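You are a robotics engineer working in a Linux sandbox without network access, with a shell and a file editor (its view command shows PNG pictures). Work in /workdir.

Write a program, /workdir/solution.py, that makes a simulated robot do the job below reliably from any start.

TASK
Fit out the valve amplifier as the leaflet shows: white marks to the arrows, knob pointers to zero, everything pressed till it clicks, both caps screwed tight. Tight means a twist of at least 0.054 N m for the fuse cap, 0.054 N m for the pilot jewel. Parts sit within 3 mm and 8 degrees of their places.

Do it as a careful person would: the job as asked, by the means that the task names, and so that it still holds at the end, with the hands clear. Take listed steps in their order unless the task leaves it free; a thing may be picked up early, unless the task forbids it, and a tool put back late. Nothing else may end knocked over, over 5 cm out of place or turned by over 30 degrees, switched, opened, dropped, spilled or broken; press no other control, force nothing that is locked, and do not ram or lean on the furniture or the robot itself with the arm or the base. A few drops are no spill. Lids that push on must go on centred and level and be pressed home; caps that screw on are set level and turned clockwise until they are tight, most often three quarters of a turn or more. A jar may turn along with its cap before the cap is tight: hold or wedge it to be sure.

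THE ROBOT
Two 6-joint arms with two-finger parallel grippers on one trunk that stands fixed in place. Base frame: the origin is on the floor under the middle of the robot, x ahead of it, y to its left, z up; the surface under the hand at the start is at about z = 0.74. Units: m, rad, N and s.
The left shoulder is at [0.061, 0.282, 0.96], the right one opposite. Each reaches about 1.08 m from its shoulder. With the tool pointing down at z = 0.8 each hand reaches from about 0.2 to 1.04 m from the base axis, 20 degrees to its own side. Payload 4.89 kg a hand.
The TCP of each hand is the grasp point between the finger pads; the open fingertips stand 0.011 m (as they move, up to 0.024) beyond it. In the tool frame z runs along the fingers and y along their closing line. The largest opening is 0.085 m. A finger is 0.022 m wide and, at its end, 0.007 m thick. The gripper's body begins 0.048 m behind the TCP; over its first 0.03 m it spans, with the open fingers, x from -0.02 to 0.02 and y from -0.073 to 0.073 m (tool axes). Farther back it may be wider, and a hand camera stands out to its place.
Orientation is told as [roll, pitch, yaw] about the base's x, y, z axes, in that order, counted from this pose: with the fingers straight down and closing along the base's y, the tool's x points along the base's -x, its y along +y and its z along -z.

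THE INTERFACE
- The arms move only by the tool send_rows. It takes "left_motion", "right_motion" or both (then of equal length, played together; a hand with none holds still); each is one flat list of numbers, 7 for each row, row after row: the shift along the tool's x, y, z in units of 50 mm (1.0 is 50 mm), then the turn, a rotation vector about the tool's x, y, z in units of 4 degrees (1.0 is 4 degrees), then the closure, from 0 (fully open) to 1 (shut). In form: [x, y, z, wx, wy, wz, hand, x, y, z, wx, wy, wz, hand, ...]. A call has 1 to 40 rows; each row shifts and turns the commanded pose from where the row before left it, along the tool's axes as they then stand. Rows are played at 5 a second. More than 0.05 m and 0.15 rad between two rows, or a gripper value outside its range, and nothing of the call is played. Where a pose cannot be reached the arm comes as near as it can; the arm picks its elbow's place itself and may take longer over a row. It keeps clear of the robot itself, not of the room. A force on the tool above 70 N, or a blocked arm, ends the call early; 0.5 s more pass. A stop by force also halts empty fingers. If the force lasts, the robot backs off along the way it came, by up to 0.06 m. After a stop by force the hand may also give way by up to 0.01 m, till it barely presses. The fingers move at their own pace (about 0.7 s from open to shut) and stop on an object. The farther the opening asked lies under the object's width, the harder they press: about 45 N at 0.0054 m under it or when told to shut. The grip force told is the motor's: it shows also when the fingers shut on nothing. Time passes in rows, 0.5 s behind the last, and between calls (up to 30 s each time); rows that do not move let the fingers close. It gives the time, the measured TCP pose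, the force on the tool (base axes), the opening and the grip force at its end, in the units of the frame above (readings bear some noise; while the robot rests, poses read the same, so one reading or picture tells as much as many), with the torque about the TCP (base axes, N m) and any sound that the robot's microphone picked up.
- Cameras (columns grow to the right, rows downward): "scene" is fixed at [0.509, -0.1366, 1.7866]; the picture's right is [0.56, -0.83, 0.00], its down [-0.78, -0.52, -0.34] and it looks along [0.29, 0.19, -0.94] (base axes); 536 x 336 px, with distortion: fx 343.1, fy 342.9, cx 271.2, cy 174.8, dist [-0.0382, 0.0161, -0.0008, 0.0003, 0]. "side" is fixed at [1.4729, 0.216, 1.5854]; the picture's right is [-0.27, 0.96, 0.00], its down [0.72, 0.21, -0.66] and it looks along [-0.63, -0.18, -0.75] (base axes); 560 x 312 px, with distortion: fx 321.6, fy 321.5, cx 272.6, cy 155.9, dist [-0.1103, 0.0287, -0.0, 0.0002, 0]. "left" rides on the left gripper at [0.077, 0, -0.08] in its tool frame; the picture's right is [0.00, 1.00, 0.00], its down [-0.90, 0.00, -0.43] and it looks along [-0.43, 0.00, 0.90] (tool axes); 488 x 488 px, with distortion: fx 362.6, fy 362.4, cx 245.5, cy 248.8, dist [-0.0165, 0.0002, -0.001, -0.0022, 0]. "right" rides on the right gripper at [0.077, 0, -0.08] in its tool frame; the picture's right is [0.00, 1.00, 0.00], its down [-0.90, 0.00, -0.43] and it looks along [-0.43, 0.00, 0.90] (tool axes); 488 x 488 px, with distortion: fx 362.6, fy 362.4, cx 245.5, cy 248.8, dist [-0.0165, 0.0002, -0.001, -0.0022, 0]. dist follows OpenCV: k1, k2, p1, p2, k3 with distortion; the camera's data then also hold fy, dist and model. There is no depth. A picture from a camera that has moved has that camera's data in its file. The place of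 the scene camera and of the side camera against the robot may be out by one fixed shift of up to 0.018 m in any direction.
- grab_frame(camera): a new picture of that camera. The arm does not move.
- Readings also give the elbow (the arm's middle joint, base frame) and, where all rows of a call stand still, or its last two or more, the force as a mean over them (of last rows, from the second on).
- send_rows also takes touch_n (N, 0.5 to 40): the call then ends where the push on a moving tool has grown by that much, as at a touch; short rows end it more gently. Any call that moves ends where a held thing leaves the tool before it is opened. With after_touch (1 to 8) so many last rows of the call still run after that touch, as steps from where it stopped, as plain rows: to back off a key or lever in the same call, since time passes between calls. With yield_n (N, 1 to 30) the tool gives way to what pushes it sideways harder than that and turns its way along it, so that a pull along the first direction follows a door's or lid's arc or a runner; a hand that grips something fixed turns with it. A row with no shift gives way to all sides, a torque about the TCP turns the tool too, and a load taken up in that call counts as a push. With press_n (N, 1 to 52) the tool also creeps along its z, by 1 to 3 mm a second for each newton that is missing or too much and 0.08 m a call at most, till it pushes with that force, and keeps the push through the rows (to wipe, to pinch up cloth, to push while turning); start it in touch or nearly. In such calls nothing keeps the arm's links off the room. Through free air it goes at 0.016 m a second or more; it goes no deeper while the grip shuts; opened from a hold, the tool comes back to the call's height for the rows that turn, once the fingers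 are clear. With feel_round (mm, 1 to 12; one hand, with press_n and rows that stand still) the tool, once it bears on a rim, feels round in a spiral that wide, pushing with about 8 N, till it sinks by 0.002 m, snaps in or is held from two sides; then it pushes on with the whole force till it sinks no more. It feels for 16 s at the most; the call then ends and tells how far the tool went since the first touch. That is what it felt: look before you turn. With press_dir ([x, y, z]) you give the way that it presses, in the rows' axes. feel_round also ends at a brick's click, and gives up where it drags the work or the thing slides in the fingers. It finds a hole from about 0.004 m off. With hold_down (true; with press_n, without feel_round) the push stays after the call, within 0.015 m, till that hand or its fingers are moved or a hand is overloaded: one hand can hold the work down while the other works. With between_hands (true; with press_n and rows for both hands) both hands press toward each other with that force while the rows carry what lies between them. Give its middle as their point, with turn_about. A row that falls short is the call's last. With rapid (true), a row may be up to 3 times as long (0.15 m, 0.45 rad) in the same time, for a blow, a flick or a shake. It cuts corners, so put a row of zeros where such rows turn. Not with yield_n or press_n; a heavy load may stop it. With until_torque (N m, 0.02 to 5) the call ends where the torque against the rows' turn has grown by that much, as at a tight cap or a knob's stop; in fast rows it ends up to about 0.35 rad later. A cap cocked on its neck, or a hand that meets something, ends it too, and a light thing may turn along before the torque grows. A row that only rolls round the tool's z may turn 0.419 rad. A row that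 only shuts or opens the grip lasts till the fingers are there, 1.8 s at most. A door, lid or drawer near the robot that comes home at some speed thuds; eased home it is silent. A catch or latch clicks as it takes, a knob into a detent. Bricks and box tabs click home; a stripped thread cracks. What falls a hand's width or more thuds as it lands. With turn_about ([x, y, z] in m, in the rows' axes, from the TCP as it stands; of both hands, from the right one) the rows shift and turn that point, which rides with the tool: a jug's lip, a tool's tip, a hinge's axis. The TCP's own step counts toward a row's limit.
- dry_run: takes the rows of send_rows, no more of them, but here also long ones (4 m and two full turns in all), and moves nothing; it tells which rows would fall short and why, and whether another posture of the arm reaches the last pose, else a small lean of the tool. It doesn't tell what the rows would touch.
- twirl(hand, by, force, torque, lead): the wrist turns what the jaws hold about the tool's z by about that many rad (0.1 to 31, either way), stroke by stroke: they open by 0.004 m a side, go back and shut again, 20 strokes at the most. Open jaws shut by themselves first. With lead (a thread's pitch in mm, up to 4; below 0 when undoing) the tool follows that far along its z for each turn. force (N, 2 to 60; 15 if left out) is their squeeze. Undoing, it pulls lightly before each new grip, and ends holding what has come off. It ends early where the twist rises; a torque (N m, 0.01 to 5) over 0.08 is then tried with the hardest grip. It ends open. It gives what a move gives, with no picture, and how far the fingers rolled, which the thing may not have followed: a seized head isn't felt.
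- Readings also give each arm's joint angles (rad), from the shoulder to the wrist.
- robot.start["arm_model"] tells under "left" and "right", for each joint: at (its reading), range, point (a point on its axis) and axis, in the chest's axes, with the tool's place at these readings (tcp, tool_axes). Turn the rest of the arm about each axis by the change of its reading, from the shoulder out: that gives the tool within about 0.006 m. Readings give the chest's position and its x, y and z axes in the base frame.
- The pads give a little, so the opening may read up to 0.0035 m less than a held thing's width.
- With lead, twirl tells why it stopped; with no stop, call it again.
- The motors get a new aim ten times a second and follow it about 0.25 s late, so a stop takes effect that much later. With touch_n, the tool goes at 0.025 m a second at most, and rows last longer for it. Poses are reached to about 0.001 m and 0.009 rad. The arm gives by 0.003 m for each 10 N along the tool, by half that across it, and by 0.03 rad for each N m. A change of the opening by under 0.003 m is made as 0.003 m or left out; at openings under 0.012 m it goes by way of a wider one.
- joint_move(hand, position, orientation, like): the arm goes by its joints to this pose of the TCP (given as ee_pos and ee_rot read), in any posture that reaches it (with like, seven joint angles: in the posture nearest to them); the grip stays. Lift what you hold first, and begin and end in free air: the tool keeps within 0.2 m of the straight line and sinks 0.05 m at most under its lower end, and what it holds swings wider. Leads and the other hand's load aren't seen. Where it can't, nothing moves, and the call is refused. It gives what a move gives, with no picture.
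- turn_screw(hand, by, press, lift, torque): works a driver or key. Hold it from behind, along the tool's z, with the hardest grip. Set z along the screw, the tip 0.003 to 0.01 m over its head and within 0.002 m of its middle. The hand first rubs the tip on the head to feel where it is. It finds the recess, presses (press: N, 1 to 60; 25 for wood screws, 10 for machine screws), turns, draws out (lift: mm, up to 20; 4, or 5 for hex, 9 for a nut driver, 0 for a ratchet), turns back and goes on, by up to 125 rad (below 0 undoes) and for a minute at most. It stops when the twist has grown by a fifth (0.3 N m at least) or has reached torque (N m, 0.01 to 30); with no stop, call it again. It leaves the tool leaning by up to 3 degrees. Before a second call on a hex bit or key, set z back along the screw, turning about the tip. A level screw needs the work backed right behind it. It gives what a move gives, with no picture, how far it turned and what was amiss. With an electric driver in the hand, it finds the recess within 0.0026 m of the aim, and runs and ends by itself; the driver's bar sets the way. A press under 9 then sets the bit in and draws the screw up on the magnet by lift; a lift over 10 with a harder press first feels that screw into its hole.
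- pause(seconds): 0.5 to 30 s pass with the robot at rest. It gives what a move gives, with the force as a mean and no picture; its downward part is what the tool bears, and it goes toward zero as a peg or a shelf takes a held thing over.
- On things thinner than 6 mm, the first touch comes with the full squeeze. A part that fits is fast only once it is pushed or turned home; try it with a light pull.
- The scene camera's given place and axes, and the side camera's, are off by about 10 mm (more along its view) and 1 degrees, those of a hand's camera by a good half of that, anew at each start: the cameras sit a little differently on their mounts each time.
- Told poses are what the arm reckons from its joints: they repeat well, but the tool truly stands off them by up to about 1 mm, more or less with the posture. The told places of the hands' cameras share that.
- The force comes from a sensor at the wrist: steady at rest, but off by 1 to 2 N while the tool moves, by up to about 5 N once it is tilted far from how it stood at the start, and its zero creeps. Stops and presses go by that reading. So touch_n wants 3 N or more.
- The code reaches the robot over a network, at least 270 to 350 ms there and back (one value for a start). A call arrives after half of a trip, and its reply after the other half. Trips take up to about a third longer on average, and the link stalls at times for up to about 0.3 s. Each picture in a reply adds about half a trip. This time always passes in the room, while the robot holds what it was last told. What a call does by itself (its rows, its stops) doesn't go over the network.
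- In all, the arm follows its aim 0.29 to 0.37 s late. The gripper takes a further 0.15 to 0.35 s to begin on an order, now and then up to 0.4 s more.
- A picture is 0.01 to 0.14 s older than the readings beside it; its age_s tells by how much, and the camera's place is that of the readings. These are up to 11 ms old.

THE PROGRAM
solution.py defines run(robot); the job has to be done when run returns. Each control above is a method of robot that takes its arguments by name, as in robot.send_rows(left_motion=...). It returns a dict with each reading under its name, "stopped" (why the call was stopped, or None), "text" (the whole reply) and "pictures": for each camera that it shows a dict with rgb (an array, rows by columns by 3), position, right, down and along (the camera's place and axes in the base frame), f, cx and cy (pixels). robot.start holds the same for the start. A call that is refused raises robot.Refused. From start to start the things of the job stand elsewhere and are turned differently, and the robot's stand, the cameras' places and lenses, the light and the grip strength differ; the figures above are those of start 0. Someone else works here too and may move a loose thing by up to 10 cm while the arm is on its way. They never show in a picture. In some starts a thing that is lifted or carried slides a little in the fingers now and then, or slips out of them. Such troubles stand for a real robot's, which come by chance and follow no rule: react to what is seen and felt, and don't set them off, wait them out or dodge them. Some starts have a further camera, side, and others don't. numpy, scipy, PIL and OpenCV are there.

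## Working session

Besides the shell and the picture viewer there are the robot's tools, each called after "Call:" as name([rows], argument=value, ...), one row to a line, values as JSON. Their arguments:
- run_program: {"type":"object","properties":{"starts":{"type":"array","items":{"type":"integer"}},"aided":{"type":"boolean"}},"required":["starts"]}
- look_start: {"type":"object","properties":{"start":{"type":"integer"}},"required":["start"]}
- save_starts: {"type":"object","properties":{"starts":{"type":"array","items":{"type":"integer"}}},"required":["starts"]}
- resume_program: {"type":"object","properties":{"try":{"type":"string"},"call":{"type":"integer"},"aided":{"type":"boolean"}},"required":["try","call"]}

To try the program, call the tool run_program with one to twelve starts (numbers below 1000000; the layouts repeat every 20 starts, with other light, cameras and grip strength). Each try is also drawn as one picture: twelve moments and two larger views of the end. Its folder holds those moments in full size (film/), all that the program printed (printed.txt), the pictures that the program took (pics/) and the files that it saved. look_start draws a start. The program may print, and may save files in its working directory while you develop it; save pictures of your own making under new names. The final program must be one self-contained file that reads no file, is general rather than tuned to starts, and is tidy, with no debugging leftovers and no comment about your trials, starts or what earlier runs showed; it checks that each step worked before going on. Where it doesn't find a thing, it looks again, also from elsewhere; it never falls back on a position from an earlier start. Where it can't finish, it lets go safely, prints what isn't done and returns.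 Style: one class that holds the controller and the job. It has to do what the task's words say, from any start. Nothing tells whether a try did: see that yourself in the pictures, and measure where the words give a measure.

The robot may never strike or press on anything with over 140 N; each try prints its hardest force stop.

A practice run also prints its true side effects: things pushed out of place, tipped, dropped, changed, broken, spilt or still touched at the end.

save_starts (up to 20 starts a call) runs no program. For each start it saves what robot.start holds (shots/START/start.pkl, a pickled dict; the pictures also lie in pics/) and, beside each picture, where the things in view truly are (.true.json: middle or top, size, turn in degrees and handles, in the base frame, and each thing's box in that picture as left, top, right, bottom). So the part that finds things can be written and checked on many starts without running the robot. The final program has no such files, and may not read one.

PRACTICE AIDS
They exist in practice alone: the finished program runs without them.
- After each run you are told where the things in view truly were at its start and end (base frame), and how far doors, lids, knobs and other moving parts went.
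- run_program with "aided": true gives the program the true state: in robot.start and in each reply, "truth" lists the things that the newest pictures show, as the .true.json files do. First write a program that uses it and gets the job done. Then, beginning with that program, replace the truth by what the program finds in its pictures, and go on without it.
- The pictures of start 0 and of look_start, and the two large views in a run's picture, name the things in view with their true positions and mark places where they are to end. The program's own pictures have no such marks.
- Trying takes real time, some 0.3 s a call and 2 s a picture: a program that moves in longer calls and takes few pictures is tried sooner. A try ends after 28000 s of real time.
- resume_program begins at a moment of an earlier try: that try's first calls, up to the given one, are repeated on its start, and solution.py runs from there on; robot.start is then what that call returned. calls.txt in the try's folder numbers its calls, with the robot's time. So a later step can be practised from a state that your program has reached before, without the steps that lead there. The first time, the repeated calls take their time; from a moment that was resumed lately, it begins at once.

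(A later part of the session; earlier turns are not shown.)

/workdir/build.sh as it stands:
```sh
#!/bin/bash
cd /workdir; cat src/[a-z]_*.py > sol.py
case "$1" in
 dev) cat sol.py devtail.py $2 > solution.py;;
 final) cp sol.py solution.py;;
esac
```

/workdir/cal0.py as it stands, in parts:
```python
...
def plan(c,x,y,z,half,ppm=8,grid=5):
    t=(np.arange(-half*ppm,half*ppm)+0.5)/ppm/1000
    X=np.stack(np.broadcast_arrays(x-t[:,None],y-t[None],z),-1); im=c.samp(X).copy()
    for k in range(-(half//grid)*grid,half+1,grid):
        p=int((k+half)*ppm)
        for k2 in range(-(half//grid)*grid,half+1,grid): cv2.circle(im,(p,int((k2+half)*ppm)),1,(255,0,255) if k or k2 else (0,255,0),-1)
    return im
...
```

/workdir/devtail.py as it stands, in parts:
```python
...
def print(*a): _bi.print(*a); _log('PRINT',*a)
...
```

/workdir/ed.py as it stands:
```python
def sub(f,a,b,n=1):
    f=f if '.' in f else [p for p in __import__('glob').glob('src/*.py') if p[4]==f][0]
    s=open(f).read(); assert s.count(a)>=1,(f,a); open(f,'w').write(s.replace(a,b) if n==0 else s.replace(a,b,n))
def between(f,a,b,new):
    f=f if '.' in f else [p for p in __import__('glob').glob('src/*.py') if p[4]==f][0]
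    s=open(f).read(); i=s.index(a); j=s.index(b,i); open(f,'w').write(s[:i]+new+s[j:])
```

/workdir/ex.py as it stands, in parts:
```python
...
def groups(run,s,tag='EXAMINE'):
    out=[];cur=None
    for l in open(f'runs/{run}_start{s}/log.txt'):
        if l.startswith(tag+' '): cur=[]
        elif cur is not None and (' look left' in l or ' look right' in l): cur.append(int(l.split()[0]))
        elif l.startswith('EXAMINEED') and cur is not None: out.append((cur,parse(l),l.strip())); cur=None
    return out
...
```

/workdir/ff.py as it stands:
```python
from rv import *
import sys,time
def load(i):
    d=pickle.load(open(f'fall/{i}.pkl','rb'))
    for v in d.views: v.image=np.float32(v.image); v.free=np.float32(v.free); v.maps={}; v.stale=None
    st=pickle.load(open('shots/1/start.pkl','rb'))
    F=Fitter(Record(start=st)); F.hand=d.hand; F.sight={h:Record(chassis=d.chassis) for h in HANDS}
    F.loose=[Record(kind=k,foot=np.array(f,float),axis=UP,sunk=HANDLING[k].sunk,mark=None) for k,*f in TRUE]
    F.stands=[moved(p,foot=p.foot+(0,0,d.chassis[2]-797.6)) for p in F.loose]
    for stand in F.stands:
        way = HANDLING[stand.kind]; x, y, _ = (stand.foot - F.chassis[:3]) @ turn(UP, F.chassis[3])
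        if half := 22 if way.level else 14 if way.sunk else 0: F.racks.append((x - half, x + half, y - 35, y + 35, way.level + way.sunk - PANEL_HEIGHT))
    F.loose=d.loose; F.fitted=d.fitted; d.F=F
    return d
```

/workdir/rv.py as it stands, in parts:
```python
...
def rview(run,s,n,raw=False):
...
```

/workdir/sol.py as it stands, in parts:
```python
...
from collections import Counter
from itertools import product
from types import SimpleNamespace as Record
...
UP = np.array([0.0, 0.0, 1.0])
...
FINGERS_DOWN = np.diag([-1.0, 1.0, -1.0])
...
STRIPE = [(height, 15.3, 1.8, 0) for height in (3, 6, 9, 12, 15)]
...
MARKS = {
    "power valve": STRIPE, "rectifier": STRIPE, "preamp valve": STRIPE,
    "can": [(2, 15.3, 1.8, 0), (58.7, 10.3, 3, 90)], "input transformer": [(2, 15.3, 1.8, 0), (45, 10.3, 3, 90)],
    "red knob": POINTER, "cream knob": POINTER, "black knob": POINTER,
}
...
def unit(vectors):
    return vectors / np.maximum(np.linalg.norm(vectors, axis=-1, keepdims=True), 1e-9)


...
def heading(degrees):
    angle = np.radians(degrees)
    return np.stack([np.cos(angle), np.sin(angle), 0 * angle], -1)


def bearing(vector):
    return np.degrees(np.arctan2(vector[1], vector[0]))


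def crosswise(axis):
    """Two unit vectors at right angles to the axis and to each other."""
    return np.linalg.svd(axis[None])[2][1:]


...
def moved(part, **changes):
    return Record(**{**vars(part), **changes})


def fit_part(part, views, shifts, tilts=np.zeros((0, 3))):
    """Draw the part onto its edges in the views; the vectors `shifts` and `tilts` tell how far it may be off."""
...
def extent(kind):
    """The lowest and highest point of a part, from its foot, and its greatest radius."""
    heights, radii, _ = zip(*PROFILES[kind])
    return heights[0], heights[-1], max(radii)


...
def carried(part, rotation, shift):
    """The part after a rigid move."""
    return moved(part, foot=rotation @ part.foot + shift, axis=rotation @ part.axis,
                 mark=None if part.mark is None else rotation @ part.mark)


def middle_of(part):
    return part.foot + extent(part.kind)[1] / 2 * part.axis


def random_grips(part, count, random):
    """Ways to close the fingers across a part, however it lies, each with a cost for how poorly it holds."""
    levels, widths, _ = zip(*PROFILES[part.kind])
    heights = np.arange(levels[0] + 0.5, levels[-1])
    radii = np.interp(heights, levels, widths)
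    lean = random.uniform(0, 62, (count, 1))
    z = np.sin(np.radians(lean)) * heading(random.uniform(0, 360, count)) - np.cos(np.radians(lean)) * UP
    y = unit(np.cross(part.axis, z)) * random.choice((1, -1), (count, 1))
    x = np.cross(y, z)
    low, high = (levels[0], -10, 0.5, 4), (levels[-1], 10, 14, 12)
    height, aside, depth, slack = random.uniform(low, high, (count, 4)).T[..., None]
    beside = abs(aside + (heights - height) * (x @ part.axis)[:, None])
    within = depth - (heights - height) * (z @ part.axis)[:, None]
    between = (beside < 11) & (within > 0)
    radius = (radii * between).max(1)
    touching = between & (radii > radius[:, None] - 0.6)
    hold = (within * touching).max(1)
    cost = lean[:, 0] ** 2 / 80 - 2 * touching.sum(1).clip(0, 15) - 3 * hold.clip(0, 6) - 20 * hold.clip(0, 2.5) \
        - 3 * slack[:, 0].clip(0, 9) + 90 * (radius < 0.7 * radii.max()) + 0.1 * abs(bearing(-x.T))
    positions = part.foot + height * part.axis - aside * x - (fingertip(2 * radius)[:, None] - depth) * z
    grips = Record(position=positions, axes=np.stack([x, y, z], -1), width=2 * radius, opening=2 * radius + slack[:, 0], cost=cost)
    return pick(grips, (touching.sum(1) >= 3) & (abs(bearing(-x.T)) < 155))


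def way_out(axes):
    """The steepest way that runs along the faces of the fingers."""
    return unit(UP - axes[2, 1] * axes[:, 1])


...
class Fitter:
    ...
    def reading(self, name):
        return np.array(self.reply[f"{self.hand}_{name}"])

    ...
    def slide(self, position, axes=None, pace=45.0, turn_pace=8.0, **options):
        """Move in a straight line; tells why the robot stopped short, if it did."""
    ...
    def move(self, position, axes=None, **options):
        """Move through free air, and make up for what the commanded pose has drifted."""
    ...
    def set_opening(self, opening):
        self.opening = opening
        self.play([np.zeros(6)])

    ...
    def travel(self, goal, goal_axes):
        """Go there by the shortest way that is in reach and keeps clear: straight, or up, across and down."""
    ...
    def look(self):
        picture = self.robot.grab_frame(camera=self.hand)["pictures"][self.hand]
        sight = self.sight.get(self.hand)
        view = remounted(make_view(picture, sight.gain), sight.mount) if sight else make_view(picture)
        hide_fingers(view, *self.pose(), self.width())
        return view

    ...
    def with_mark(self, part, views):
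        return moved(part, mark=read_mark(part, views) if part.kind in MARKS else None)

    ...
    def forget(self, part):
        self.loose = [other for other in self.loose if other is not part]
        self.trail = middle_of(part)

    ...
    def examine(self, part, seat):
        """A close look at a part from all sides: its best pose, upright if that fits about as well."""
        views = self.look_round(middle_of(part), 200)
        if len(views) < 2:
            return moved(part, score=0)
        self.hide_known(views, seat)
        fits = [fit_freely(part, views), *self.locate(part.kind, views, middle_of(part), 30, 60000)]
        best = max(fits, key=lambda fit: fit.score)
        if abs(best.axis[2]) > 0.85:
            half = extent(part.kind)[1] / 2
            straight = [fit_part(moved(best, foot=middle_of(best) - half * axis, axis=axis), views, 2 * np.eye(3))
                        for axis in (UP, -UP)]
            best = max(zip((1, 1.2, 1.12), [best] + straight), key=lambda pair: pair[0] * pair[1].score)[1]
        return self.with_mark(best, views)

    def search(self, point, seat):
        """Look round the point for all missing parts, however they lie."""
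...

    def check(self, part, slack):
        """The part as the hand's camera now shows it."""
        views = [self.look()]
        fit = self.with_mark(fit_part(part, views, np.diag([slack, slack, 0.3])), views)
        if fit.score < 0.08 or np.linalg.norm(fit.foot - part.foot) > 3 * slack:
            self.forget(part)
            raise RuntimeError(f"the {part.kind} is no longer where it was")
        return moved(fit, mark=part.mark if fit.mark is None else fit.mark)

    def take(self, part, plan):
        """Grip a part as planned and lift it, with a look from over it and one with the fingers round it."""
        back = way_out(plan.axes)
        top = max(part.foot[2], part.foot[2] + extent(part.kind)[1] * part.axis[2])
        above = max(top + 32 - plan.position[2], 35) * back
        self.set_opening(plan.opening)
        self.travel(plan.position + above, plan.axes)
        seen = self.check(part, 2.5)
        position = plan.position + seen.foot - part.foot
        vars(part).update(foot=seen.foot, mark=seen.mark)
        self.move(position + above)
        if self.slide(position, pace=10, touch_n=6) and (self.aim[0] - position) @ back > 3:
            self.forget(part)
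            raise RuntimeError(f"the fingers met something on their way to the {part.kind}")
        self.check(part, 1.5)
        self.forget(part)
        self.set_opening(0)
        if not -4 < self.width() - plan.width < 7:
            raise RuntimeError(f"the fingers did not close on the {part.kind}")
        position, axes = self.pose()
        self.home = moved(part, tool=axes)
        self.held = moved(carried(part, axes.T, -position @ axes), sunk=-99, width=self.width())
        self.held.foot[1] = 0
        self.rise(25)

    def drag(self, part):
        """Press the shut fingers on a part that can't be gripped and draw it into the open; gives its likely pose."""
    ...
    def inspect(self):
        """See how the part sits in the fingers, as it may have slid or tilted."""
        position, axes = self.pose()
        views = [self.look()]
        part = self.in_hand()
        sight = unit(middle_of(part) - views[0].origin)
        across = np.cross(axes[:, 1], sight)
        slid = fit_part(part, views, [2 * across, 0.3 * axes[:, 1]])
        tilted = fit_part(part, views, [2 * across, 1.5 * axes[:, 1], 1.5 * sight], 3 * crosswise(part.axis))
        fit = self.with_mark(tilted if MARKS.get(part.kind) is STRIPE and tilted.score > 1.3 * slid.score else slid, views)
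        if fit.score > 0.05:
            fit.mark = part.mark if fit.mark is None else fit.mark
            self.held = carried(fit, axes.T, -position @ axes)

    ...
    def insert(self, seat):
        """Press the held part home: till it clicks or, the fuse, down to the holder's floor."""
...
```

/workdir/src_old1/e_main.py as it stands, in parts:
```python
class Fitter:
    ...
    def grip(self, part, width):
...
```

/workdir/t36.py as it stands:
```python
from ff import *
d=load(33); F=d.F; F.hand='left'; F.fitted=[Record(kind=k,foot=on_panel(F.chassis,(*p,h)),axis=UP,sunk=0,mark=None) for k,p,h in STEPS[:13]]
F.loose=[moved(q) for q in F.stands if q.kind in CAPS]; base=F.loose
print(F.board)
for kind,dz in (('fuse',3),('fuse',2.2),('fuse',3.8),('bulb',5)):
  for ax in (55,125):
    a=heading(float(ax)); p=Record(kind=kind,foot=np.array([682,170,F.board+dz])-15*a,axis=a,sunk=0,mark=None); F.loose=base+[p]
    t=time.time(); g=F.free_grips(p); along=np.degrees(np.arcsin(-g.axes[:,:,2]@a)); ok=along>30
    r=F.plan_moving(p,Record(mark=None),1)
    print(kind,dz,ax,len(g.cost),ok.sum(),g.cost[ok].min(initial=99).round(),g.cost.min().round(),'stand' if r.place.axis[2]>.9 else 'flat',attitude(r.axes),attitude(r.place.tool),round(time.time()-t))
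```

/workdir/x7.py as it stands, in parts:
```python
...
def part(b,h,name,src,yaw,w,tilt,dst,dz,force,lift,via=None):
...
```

```bash
cd /workdir && cat > t37.py <<'EOF'
# dataset of in-hand views with the prior at the grip and the truth
from rv import *
import re,glob
def vec(s): return np.array(s.split(),float)
D=[]
for f in sorted(glob.glob('runs/02[13]_*/log.txt')+glob.glob('runs/018_*/log.txt')):
    run,s=re.search(r'runs/(\d+)_start(\d+)',f).groups(); s=int(s)
    pose=None; chk=None; grip=None; cur=None
    for l in open(f):
        m=re.search(r'^\s+(\d+) t=.*p=\[([^\]]+)\] r=\[([^\]]+)\]',l)
        if m:
            pose=vec(m[2]),Rotation.from_euler('xyz',vec(m[3]),degrees=True).as_matrix()@FINGERS_DOWN
            if chk is not None and grip is None: grip=pose
        m=re.search(r'^\s+(\d+) look',l)
        if m: n=int(m[1])
        m=re.search(r'^(CHECKED|INSPECT) <([a-z ]+) \[([^\]]+)\] ax\[([^\]]+)\] m(\S+) s([\d.]+)>.*d\[([^\]]+)\] mark \S+ tilt (\d+)',l)
        if not m: continue
        lo,hi,_=extent(m[2]); ax=unit(vec(m[4])); c=vec(m[3])+ax*(lo+hi)/2; t=c+vec(m[7])
        if m[1]=='CHECKED': chk=Record(kind=m[2],foot=vec(m[3]),axis=ax,sunk=-99,mark=None); grip=None; cur=None
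        elif chk and np.linalg.norm(vec(m[7]))<20:
            if cur is None:
                held=carried(chk,grip[1].T,-grip[0]@grip[1]); held.foot[1]=0
                cur=Record(id=f'{run}_{s}',held=held,upright=chk.axis[2]>0.99,looks=[]); D.append(cur)
            v=rview(run,s,n); v.truth=None; v.image=np.float16(v.image); v.free=np.uint8(v.free)
            cur.looks.append(Record(n=n,view=v,true=t,tilt=int(m[8]),old=c))
    # keep memory low
    pickle.dump(D,open(f'/tmp/inh_{run}_{s}.pkl','wb')); D=[]
EOF
OMP_NUM_THREADS=1 python t37.py; du -ch /tmp/inh_* | tail -1
```

```text
0	totalTraceback (most recent call last):
  File "/workdir/t37.py", line 24, in <module>
    v=rview(run,s,n); v.truth=None; v.image=np.float16(v.image); v.free=np.uint8(v.free)
  File "/workdir/rv.py", line 35, in rview
    st,R=rec(run,s)
         ~~~^^^^^^^
  File "/workdir/rv.py", line 5, in rec
    f=open(f'runs/{run}_start{s}/rec.pkl','rb'); st=pickle.load(f); R=[]
FileNotFoundError: [Errno 2] No such file or directory: 'runs/018_start0/rec.pkl'
du: cannot access '/tmp/inh_*': No such file or directory
```

```bash
cd /workdir && ls runs/*/rec.pkl | tr '\n' ' '; sed -i "s#sorted(glob.glob('runs/02\[13\]_\*/log.txt')+glob.glob('runs/018_\*/log.txt'))#[g[:-7]+'log.txt' for g in sorted(glob.glob('runs/0[12][1389]_*/rec.pkl')) if g[5:8]>'017']#" t37.py; OMP_NUM_THREADS=1 python t37.py; du -ch /tmp/inh_* | tail -1
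```

```text
runs/013_start20/rec.pkl runs/013_start21/rec.pkl runs/013_start22/rec.pkl runs/013_start23/rec.pkl runs/013_start24/rec.pkl runs/013_start25/rec.pkl runs/013_start26/rec.pkl runs/013_start27/rec.pkl runs/013_start28/rec.pkl runs/013_start29/rec.pkl runs/013_start30/rec.pkl runs/013_start31/rec.pkl runs/014_start0/rec.pkl runs/014_start1/rec.pkl runs/014_start2/rec.pkl runs/014_start4/rec.pkl runs/014_start5/rec.pkl runs/014_start6/rec.pkl runs/015_start0/rec.pkl runs/015_start1/rec.pkl runs/015_start10/rec.pkl runs/015_start11/rec.pkl runs/015_start2/rec.pkl runs/015_start3/rec.pkl runs/015_start4/rec.pkl runs/015_start5/rec.pkl runs/015_start6/rec.pkl runs/015_start7/rec.pkl runs/015_start8/rec.pkl runs/015_start9/rec.pkl runs/019_start0/rec.pkl runs/019_start1/rec.pkl runs/019_start10/rec.pkl runs/019_start3/rec.pkl runs/019_start4/rec.pkl runs/019_start5/rec.pkl runs/019_start8/rec.pkl runs/019_start9/rec.pkl runs/021_start200/rec.pkl runs/021_start201/rec.pkl runs/021_start202/rec.pkl runs/021_start203/rec.pkl runs/021_start204/rec.pkl runs/021_start205/rec.pkl runs/021_start206/rec.pkl runs/021_start207/rec.pkl runs/023_start0/rec.pkl runs/023_start10/rec.pkl runs/023_start11/rec.pkl runs/023_start12/rec.pkl runs/023_start20/rec.pkl runs/023_start4/rec.pkl runs/023_start5/rec.pkl runs/023_start8/rec.pkl 696M	total
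```

```bash
cd /workdir && cat > t38.py <<'EOF'
from sol import *
import pickle,glob,sys,collections
np.set_printoptions(precision=1,suppress=True,linewidth=200)
def old(part,views,axes):
    sight = unit(middle_of(part) - views[0].origin); across = np.cross(axes[:, 1], sight)
    slid = fit_part(part, views, [2 * across, 0.3 * axes[:, 1]])
    tilted = fit_part(part, views, [2 * across, 1.5 * axes[:, 1], 1.5 * sight], 3 * crosswise(part.axis))
    return (tilted,'T') if MARKS.get(part.kind) is STRIPE and tilted.score > 1.3 * slid.score else (slid,'s')
def new(part,views,axes,k=1.3,a=0.7,kk=0.4):
    sight = unit(middle_of(part) - views[0].origin); across = np.cross(axes[:, 1], sight)
    fit,tag = fit_part(part, views, [kk*across, 0.3 * axes[:, 1]]),'k'
    slid = fit_part(part, views, [2*way_out(axes), a * across, 0.3 * axes[:, 1]])
    if slid.score>k*fit.score: fit,tag=slid,'S'
    if MARKS.get(part.kind) is STRIPE:
        tilted = fit_part(part, views, [2 * across, 1.5 * axes[:, 1], 1.5 * sight], 3 * crosswise(part.axis))
        if tilted.score>1.3*fit.score: fit,tag=tilted,'T'
    return fit,tag
V={'old':old,'new':new,'new1.15':lambda *a:new(*a,k=1.15,a=0.4)}
out=collections.defaultdict(list)
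for f in sorted(glob.glob('/tmp/inh_*'))[int(sys.argv[1])::2]:
    for t in pickle.load(open(f,'rb')):
        lo,hi,_=extent(t.held.kind)
        for L in t.looks: v=L.view; v.image=np.float32(v.image); v.free=np.float32(v.free); v.maps={}
        row={}
        for name,fn in V.items():
            held=t.held; errs=[]
            for L in t.looks[:3]:
                v=L.view; p=carried(held,v.tool,v.tcp); fit,tag=fn(p,[v],v.tool)
                if fit.score>0.05: held=carried(fit,v.tool.T,-v.tcp@v.tool); p=fit
                errs.append((p.foot+p.axis*(lo+hi)/2-L.true,tag,fit.score))
            row[name]=errs
        v=t.looks[0].view; p=carried(t.held,v.tool,v.tcp); row['prior']=[(p.foot+p.axis*(lo+hi)/2-t.looks[0].true,'',0)]
        out[t.held.kind,bool(t.upright)].append((t.id,t.looks[0].n,row))
pickle.dump(dict(out),open(f'/tmp/o38_{sys.argv[1]}.pkl','wb'))
EOF
cat > t39.py <<'EOF'
import pickle,collections,numpy as np
np.set_printoptions(precision=1,suppress=True,linewidth=200)
out=collections.defaultdict(list)
for i in (0,1):
    for k,v in pickle.load(open(f'/tmp/o38_{i}.pkl','rb')).items(): out[k[0].replace('red ','').replace('cream ','').replace('black ',''),k[1]]+=v
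for k,v in sorted(out.items()):
    s=f'{k[0][:8]:9}{"up" if k[1] else "--"} n={len(v):3} '
    for name in v[0][2]:
        E=np.array([r[name][-1][0] for _,_,r in v]); h=np.hypot(*E.T[:2])
        s+=f'| {name} h {h.mean():.1f}/{h.max():.1f} z {abs(E[:,2]).mean():.1f}/{abs(E[:,2]).max():.1f} '
    print(s)
import sys
for k,v in sorted(out.items()):
    for id,n,r in v:
        e=r[sys.argv[1]][-1][0]
        if np.hypot(*e[:2])>2.6 or abs(e[2])>2.6: print(k,id,n,*[f"{name} {r[name][-1][0]} {''.join(x[1] for x in r[name])} {r[name][-1][2]:.2f}" for name in r])
EOF
export OMP_NUM_THREADS=1; time (python t38.py 0 & python t38.py 1; wait); python t39.py new
```

```text
bulb     -- n=  1 | old h 0.4/0.4 z 0.9/0.9 | new h 0.4/0.4 z 0.9/0.9 | new1.15 h 0.4/0.4 z 0.9/0.9 | prior h 1.2/1.2 z 1.3/1.3 
bulb     up n= 21 | old h 1.3/5.5 z 0.8/1.9 | new h 0.9/1.7 z 0.7/2.2 | new1.15 h 0.9/1.7 z 0.8/2.3 | prior h 1.0/1.9 z 0.6/2.0 
can      -- n=  4 | old h 0.6/0.9 z 0.6/0.9 | new h 0.6/0.9 z 0.6/0.8 | new1.15 h 0.6/0.9 z 0.6/0.8 | prior h 0.5/1.0 z 0.7/1.6 
can      up n= 42 | old h 0.8/1.8 z 0.6/1.8 | new h 0.8/1.8 z 0.5/1.8 | new1.15 h 0.8/1.8 z 0.5/1.8 | prior h 0.8/1.6 z 0.6/1.7 
fuse     -- n= 13 | old h 1.1/3.5 z 0.9/3.7 | new h 1.0/1.8 z 0.6/1.1 | new1.15 h 0.9/1.8 z 0.8/2.4 | prior h 0.8/1.6 z 0.6/1.1 
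fuse     up n= 19 | old h 2.9/12.4 z 2.2/7.9 | new h 1.3/2.7 z 1.1/7.1 | new1.15 h 1.3/3.2 z 1.1/7.9 | prior h 1.2/4.3 z 0.7/1.7 
fuse cap -- n=  1 | old h 2.4/2.4 z 1.1/1.1 | new h 2.5/2.5 z 1.1/1.1 | new1.15 h 2.5/2.5 z 1.1/1.1 | prior h 3.1/3.1 z 0.4/0.4 
fuse cap up n= 17 | old h 1.0/1.8 z 0.7/1.7 | new h 1.0/1.7 z 0.8/1.7 | new1.15 h 0.9/1.7 z 0.8/1.7 | prior h 0.7/1.5 z 0.9/2.6 
input tr -- n=  1 | old h 0.6/0.6 z 1.3/1.3 | new h 0.3/0.3 z 1.4/1.4 | new1.15 h 0.3/0.3 z 1.4/1.4 | prior h 0.2/0.2 z 2.6/2.6 
input tr up n= 22 | old h 0.9/2.3 z 0.7/1.7 | new h 0.9/2.3 z 0.6/1.7 | new1.15 h 0.9/2.3 z 0.6/1.7 | prior h 0.8/2.0 z 0.7/2.1 
jewel    up n= 17 | old h 1.1/1.9 z 0.8/1.7 | new h 1.1/1.9 z 0.8/1.7 | new1.15 h 1.1/1.9 z 0.8/1.7 | prior h 0.9/1.8 z 0.8/1.8 
knob     -- n=  2 | old h 0.6/1.0 z 1.0/1.1 | new h 0.7/1.1 z 0.5/0.8 | new1.15 h 0.7/1.1 z 0.5/0.8 | prior h 0.8/1.1 z 0.3/0.6 
knob     up n= 28 | old h 0.9/1.4 z 0.8/2.3 | new h 0.8/1.4 z 0.8/2.3 | new1.15 h 0.8/1.4 z 0.8/2.3 | prior h 0.8/1.4 z 0.8/2.5 
power va -- n=  3 | old h 1.7/2.2 z 0.8/1.3 | new h 1.7/2.2 z 0.8/1.3 | new1.15 h 1.7/2.2 z 0.8/1.3 | prior h 1.0/1.3 z 0.9/1.3 
power va up n= 48 | old h 1.0/2.6 z 0.6/1.8 | new h 1.0/2.7 z 0.6/1.8 | new1.15 h 1.0/2.7 z 0.6/1.8 | prior h 1.0/2.7 z 0.6/1.8 
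preamp v -- n=  3 | old h 0.6/1.2 z 1.1/1.4 | new h 0.8/1.2 z 1.0/1.4 | new1.15 h 0.8/1.2 z 1.0/1.4 | prior h 1.1/1.7 z 0.9/1.4 
preamp v up n= 63 | old h 0.9/2.4 z 0.6/2.0 | new h 0.9/2.4 z 0.6/2.0 | new1.15 h 0.9/2.4 z 0.6/2.0 | prior h 0.8/2.2 z 0.6/1.9 
rectifie -- n=  2 | old h 1.5/2.1 z 1.6/2.5 | new h 1.5/2.1 z 1.6/2.5 | new1.15 h 1.5/2.1 z 1.6/2.5 | prior h 1.6/1.7 z 1.6/2.6 
rectifie up n= 23 | old h 1.0/2.4 z 0.6/1.3 | new h 1.0/2.4 z 0.6/1.2 | new1.15 h 1.0/2.4 z 0.6/1.2 | prior h 0.9/2.1 z 0.7/1.6 
shield   -- n=  5 | old h 0.8/1.2 z 0.4/0.8 | new h 0.8/1.2 z 0.4/0.7 | new1.15 h 0.7/1.2 z 0.7/1.1 | prior h 1.2/1.8 z 0.7/1.0 
shield   up n= 63 | old h 0.8/3.6 z 0.7/2.0 | new h 0.8/2.1 z 0.7/2.0 | new1.15 h 0.8/2.2 z 0.7/2.0 | prior h 0.7/1.7 z 0.8/4.6 
('fuse', True) 023_12 903 old [ 0.1  0.2 -2.6] sss 0.43 new [ 2.7  0.5 -7.1] Skk 0.44 new1.15 [ 3.1  0.6 -7.9] Skk 0.43 prior [ 4.3  0.6 -0.5]  0.00
('power valve', True) 021_205 113 old [ 2.1  1.6 -1.1] s 0.36 new [ 2.1  1.6 -1. ] k 0.36 new1.15 [ 2.1  1.6 -1. ] k 0.36 prior [ 2.4  1.2 -0.6]  0.00
real	0m57.436s
user	1m44.929s
sys	0m1.118s
```

```bash
cd /workdir && cat > /tmp/e.py <<'EOF'
import sys; sys.path.insert(0,'/workdir')
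from ed import *
between('e','        sight = unit(middle_of(part) - views[0].origin)','        if fit.score > 0.05:','''        sight = unit(middle_of(part) - views[0].origin)
        sideways, across = axes[:, 1], np.cross(axes[:, 1], sight)
        fits = [fit_part(part, views, [0.4 * across, 0.3 * sideways]),
                fit_part(part, views, [2 * way_out(axes), 0.7 * across, 0.3 * sideways])]
        if MARKS.get(part.kind) is STRIPE:
            fits.append(fit_part(part, views, [2 * across, 1.5 * sideways, 1.5 * sight], 3 * crosswise(part.axis)))
        fit = self.with_mark(reduce(lambda plain, bold: bold if bold.score > 1.3 * plain.score else plain, fits), views)
''')
sub('a','from itertools import product','from functools import reduce\nfrom itertools import product')
between('e','    def check(self, part, slack):','        self.forget(part)\n        self.set_opening(0)\n        if not -4','''    def check(self, part, slack):
        """An upright part as the hand's camera now shows it; one view tells too little of a lying one."""
        if part.axis[2] < 0.995:
            return part
        views = [self.look()]
        fit = self.with_mark(fit_part(part, views, np.diag([slack, slack, 0.3])), views)
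        if fit.score < 0.08 or np.linalg.norm(fit.foot - part.foot) > 3 * slack:
            self.forget(part)
            raise RuntimeError(f"the {part.kind} is no longer where it was")
        return moved(fit, mark=part.mark if fit.mark is None else fit.mark)

    def approach(self, position):
        """Go there unless the hand bears on something first; tells how far short it has stayed."""
        free = self.reading("wrist_force")
        for _ in range(10 if self.slide(position, pace=10, touch_n=6) else 0):
            rest = position - self.aim[0]
            if np.linalg.norm(rest) > 1 and np.linalg.norm(self.reading("wrist_force") - free) < 4:
                self.slide(self.aim[0] + 1.5 * unit(rest))
        return np.linalg.norm(position - self.pose()[0])

    def take(self, part, plan):
        """Grip a part as planned and lift it, with a look from over it and one with the fingers round it."""
        top = max(part.foot[2], part.foot[2] + extent(part.kind)[1] * part.axis[2])
        above = max(top + 32 - plan.position[2], 35) * way_out(plan.axes)
        self.set_opening(plan.opening)
        self.travel(plan.position + above, plan.axes)
        seen = self.check(part, 2.5)
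        position = plan.position + seen.foot - part.foot
        vars(part).update(foot=seen.foot, mark=seen.mark)
        self.move(position + above)
        if self.approach(position) > 3.5:
            self.forget(part)
            raise RuntimeError(f"the fingers met something on their way to the {part.kind}")
        self.check(part, 1.5)
''')
sub('e','''        return self.with_mark(best, views)

    def search''','''        if part.kind == "fuse" and best.axis @ (-1, 0, 3) < 0:   # its ends are alike: the handier one is its top
            best = moved(best, foot=2 * middle_of(best) - best.foot, axis=-best.axis)
        return self.with_mark(best, views)

    def search''')
sub('d','''    z = np.sin(np.radians(lean)) * heading(random.uniform(0, 360, count)) - np.cos(np.radians(lean)) * UP
''','''    askew = random.uniform(-90, 90, count) * random.choice((1, 0.1 + 0.9 * abs(part.axis[2])), count)
    towards = heading(bearing(part.axis) + random.choice((0, 180), count) + askew)
    z = np.sin(np.radians(lean)) * towards - np.cos(np.radians(lean)) * UP
''')
sub('d','(levels[-1], 10, 14, 12)','(levels[-1], 10, min(radii.max() + 4, 14), 12)')
EOF
python /tmp/e.py && ./build.sh && OMP_NUM_THREADS=1 python t36.py
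```

```text
749.1349414398953
fuse 3 55 10955 273 -121.0 -148.0 flat [   6.11   -4.41 -124.99] [  6.17   4.32 -55.  ] 22
fuse 3 125 10760 849 -120.0 -148.0 stand [-41.55 -26.71 -53.79] [ 30.43  26.96 -48.46] 20
fuse 2.2 55 7723 158 -104.0 -135.0 stand [ -30.76   15.71 -126.67] [-54.    14.22  75.24] 18
fuse 2.2 125 7512 518 -110.0 -136.0 stand [-39.27 -26.57 -54.56] [-30.7   29.53  46.12] 19
fuse 3.8 55 14791 423 -126.0 -159.0 flat [  -2.27    1.59 -125.  ] [ -2.27  -1.59 -55.  ] 20
fuse 3.8 125 14521 1334 -131.0 -160.0 stand [-37.29 -25.72 125.17] [ 30.41 -32.76  42.86] 19
bulb 5 55 15142 405 -136.0 -165.0 stand [-33.8   11.82  51.58] [ -6.73 -55.32  -6.94] 19
bulb 5 125 14707 1537 -139.0 -164.0 stand [-47.21 -31.23 126.24] [ -2.55 -33.33  -4.38] 19
```

```bash
cd /workdir && ./build.sh dev inject.py && cat fake2.py | head -40; rm -f runs/01[345]_*/rec.pkl; cat ev.sh chk.py
```

```text
from ff import *
G=pickle.load(open('fall/G.pkl','rb'))
for i in eval(sys.argv[1]):
    if i not in G: continue
    d=load(i); F=d.F; t=time.time(); p=moved(G[i],sunk=0,mark=None); F.loose=F.loose+[p]
    if p.axis[2]>0.99: p.axis=UP
    step=next(s for s in STEPS if s[0]==p.kind); seat=Record(kind=p.kind,foot=on_panel(F.chassis,(*step[1],step[2])),axis=UP,sunk=0,mark=heading(180.) if p.kind in MARKS else None)
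    out=[]
    for k in range(4):
        F.hand=F.hand_for(middle_of(p))
        if F.plan_fitting(p,seat): out.append('FIT'); break
        r=F.plan_moving(p,seat,k)
        if not r: F.hand='left' if F.hand=='right' else 'right'; r=F.plan_moving(p,seat,k); out.append('other')
        if not r: out.append('NONE'); break
        held=carried(moved(p,mark=(-seat.mark if abs(p.axis[2])>.7 else -UP) if p.mark is None and seat.mark is not None else p.mark),r.axes.T,-r.position@r.axes)
        assert np.linalg.norm(r.place.tool@held.axis-r.place.axis)<0.05
        F.loose=[q for q in F.loose if q is not p]; p=moved(r.place,mark=None if held.mark is None else r.place.tool@held.mark); F.loose.append(p)
        out.append(f"{np.int32(attitude(r.axes))}>{np.int32(attitude(r.place.tool))}{'U' if p.axis[2]>.9 else 'L'}w{r.width:.0f}".replace('  ',' '))
    print(i,p.kind[:7],d.truth['tilt'],np.int32(middle_of(G[i])),*out,'%.0fs'%(time.time()-t),flush=True)
#!/bin/bash
# events of a step:  ev.sh run start "kind" [width] 
grep -v "^  [0-9]" runs/$1_start$2/log.txt | awk -v a="$3" '/^FIT/{on=index($0,a)} on' | grep -v -E "^TRAVEL|cpu|^HOVER|^RELEASE|^CONFIRM |^LET_GO|^PLAN_MOV|no plan|^EXAMINE |^TAKE|^SET_DOWN|^INJECT" | awk '/lead/{n++; if(n>1)next} !/lead/{n=0} 1' | sed -E 's/(power|preamp) valve|input transformer//; s/PRINT Setback/!!/; s/ mark / m/; s/TRUE [a-z ]+ d/T/; s/EXAMINEED/EXD/; s/CHECKED/CHK/; s/\. / /g; s/\.\]/]/g; s/^(SEARCH [^]]*\]).*/\1/' | ./sl.sh ${4:-140}
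# summary of dev runs: chk.py run starts...
import sys,re,numpy as np,collections
for s in sys.argv[2:]:
    L=open(f'runs/{sys.argv[1]}_start{s}/log.txt').read().split('\n')
    marks=[];tz=[];heard=collections.Counter();T=None;closer=0;stock=False
    for l in L:
        if l.startswith('TAKE_STOCK'): stock=True
        if l.startswith('FIT'): stock=False
        if stock and ' look ' in l: closer+=1
        if l.startswith('CONFIRMED'):
            m=re.search(r'<([a-z ]+) .* m(\S+) s.*TRUE .* mark (\S+) tilt (\d+)',l)
            if m and m[2]!='-': marks.append(round((float(m[3])-(150 if 'knob' in m[1] else 180)+180)%360-180))
        if l.startswith('TIGHTEN'): T=[]; tz.append(T)
        elif T is not None and 'Tz=' in l and not l.startswith('CONF'):
            if 'pause' in l: T.append(float(re.search(r'Tz=(\S+)',l)[1]))
        elif l.startswith('CONFIRM'): T=None
        for h in re.findall(r"heard[^'\"]*",l): heard[re.sub(r'[\d.]+','',h)[6:40]]+=1
    print(s,'marks',marks,'tz',[(len(t),round(t[-1]-t[0],2)) for t in tz],'closer',closer,dict(heard),[l for l in L if l.startswith('cpu')])
```

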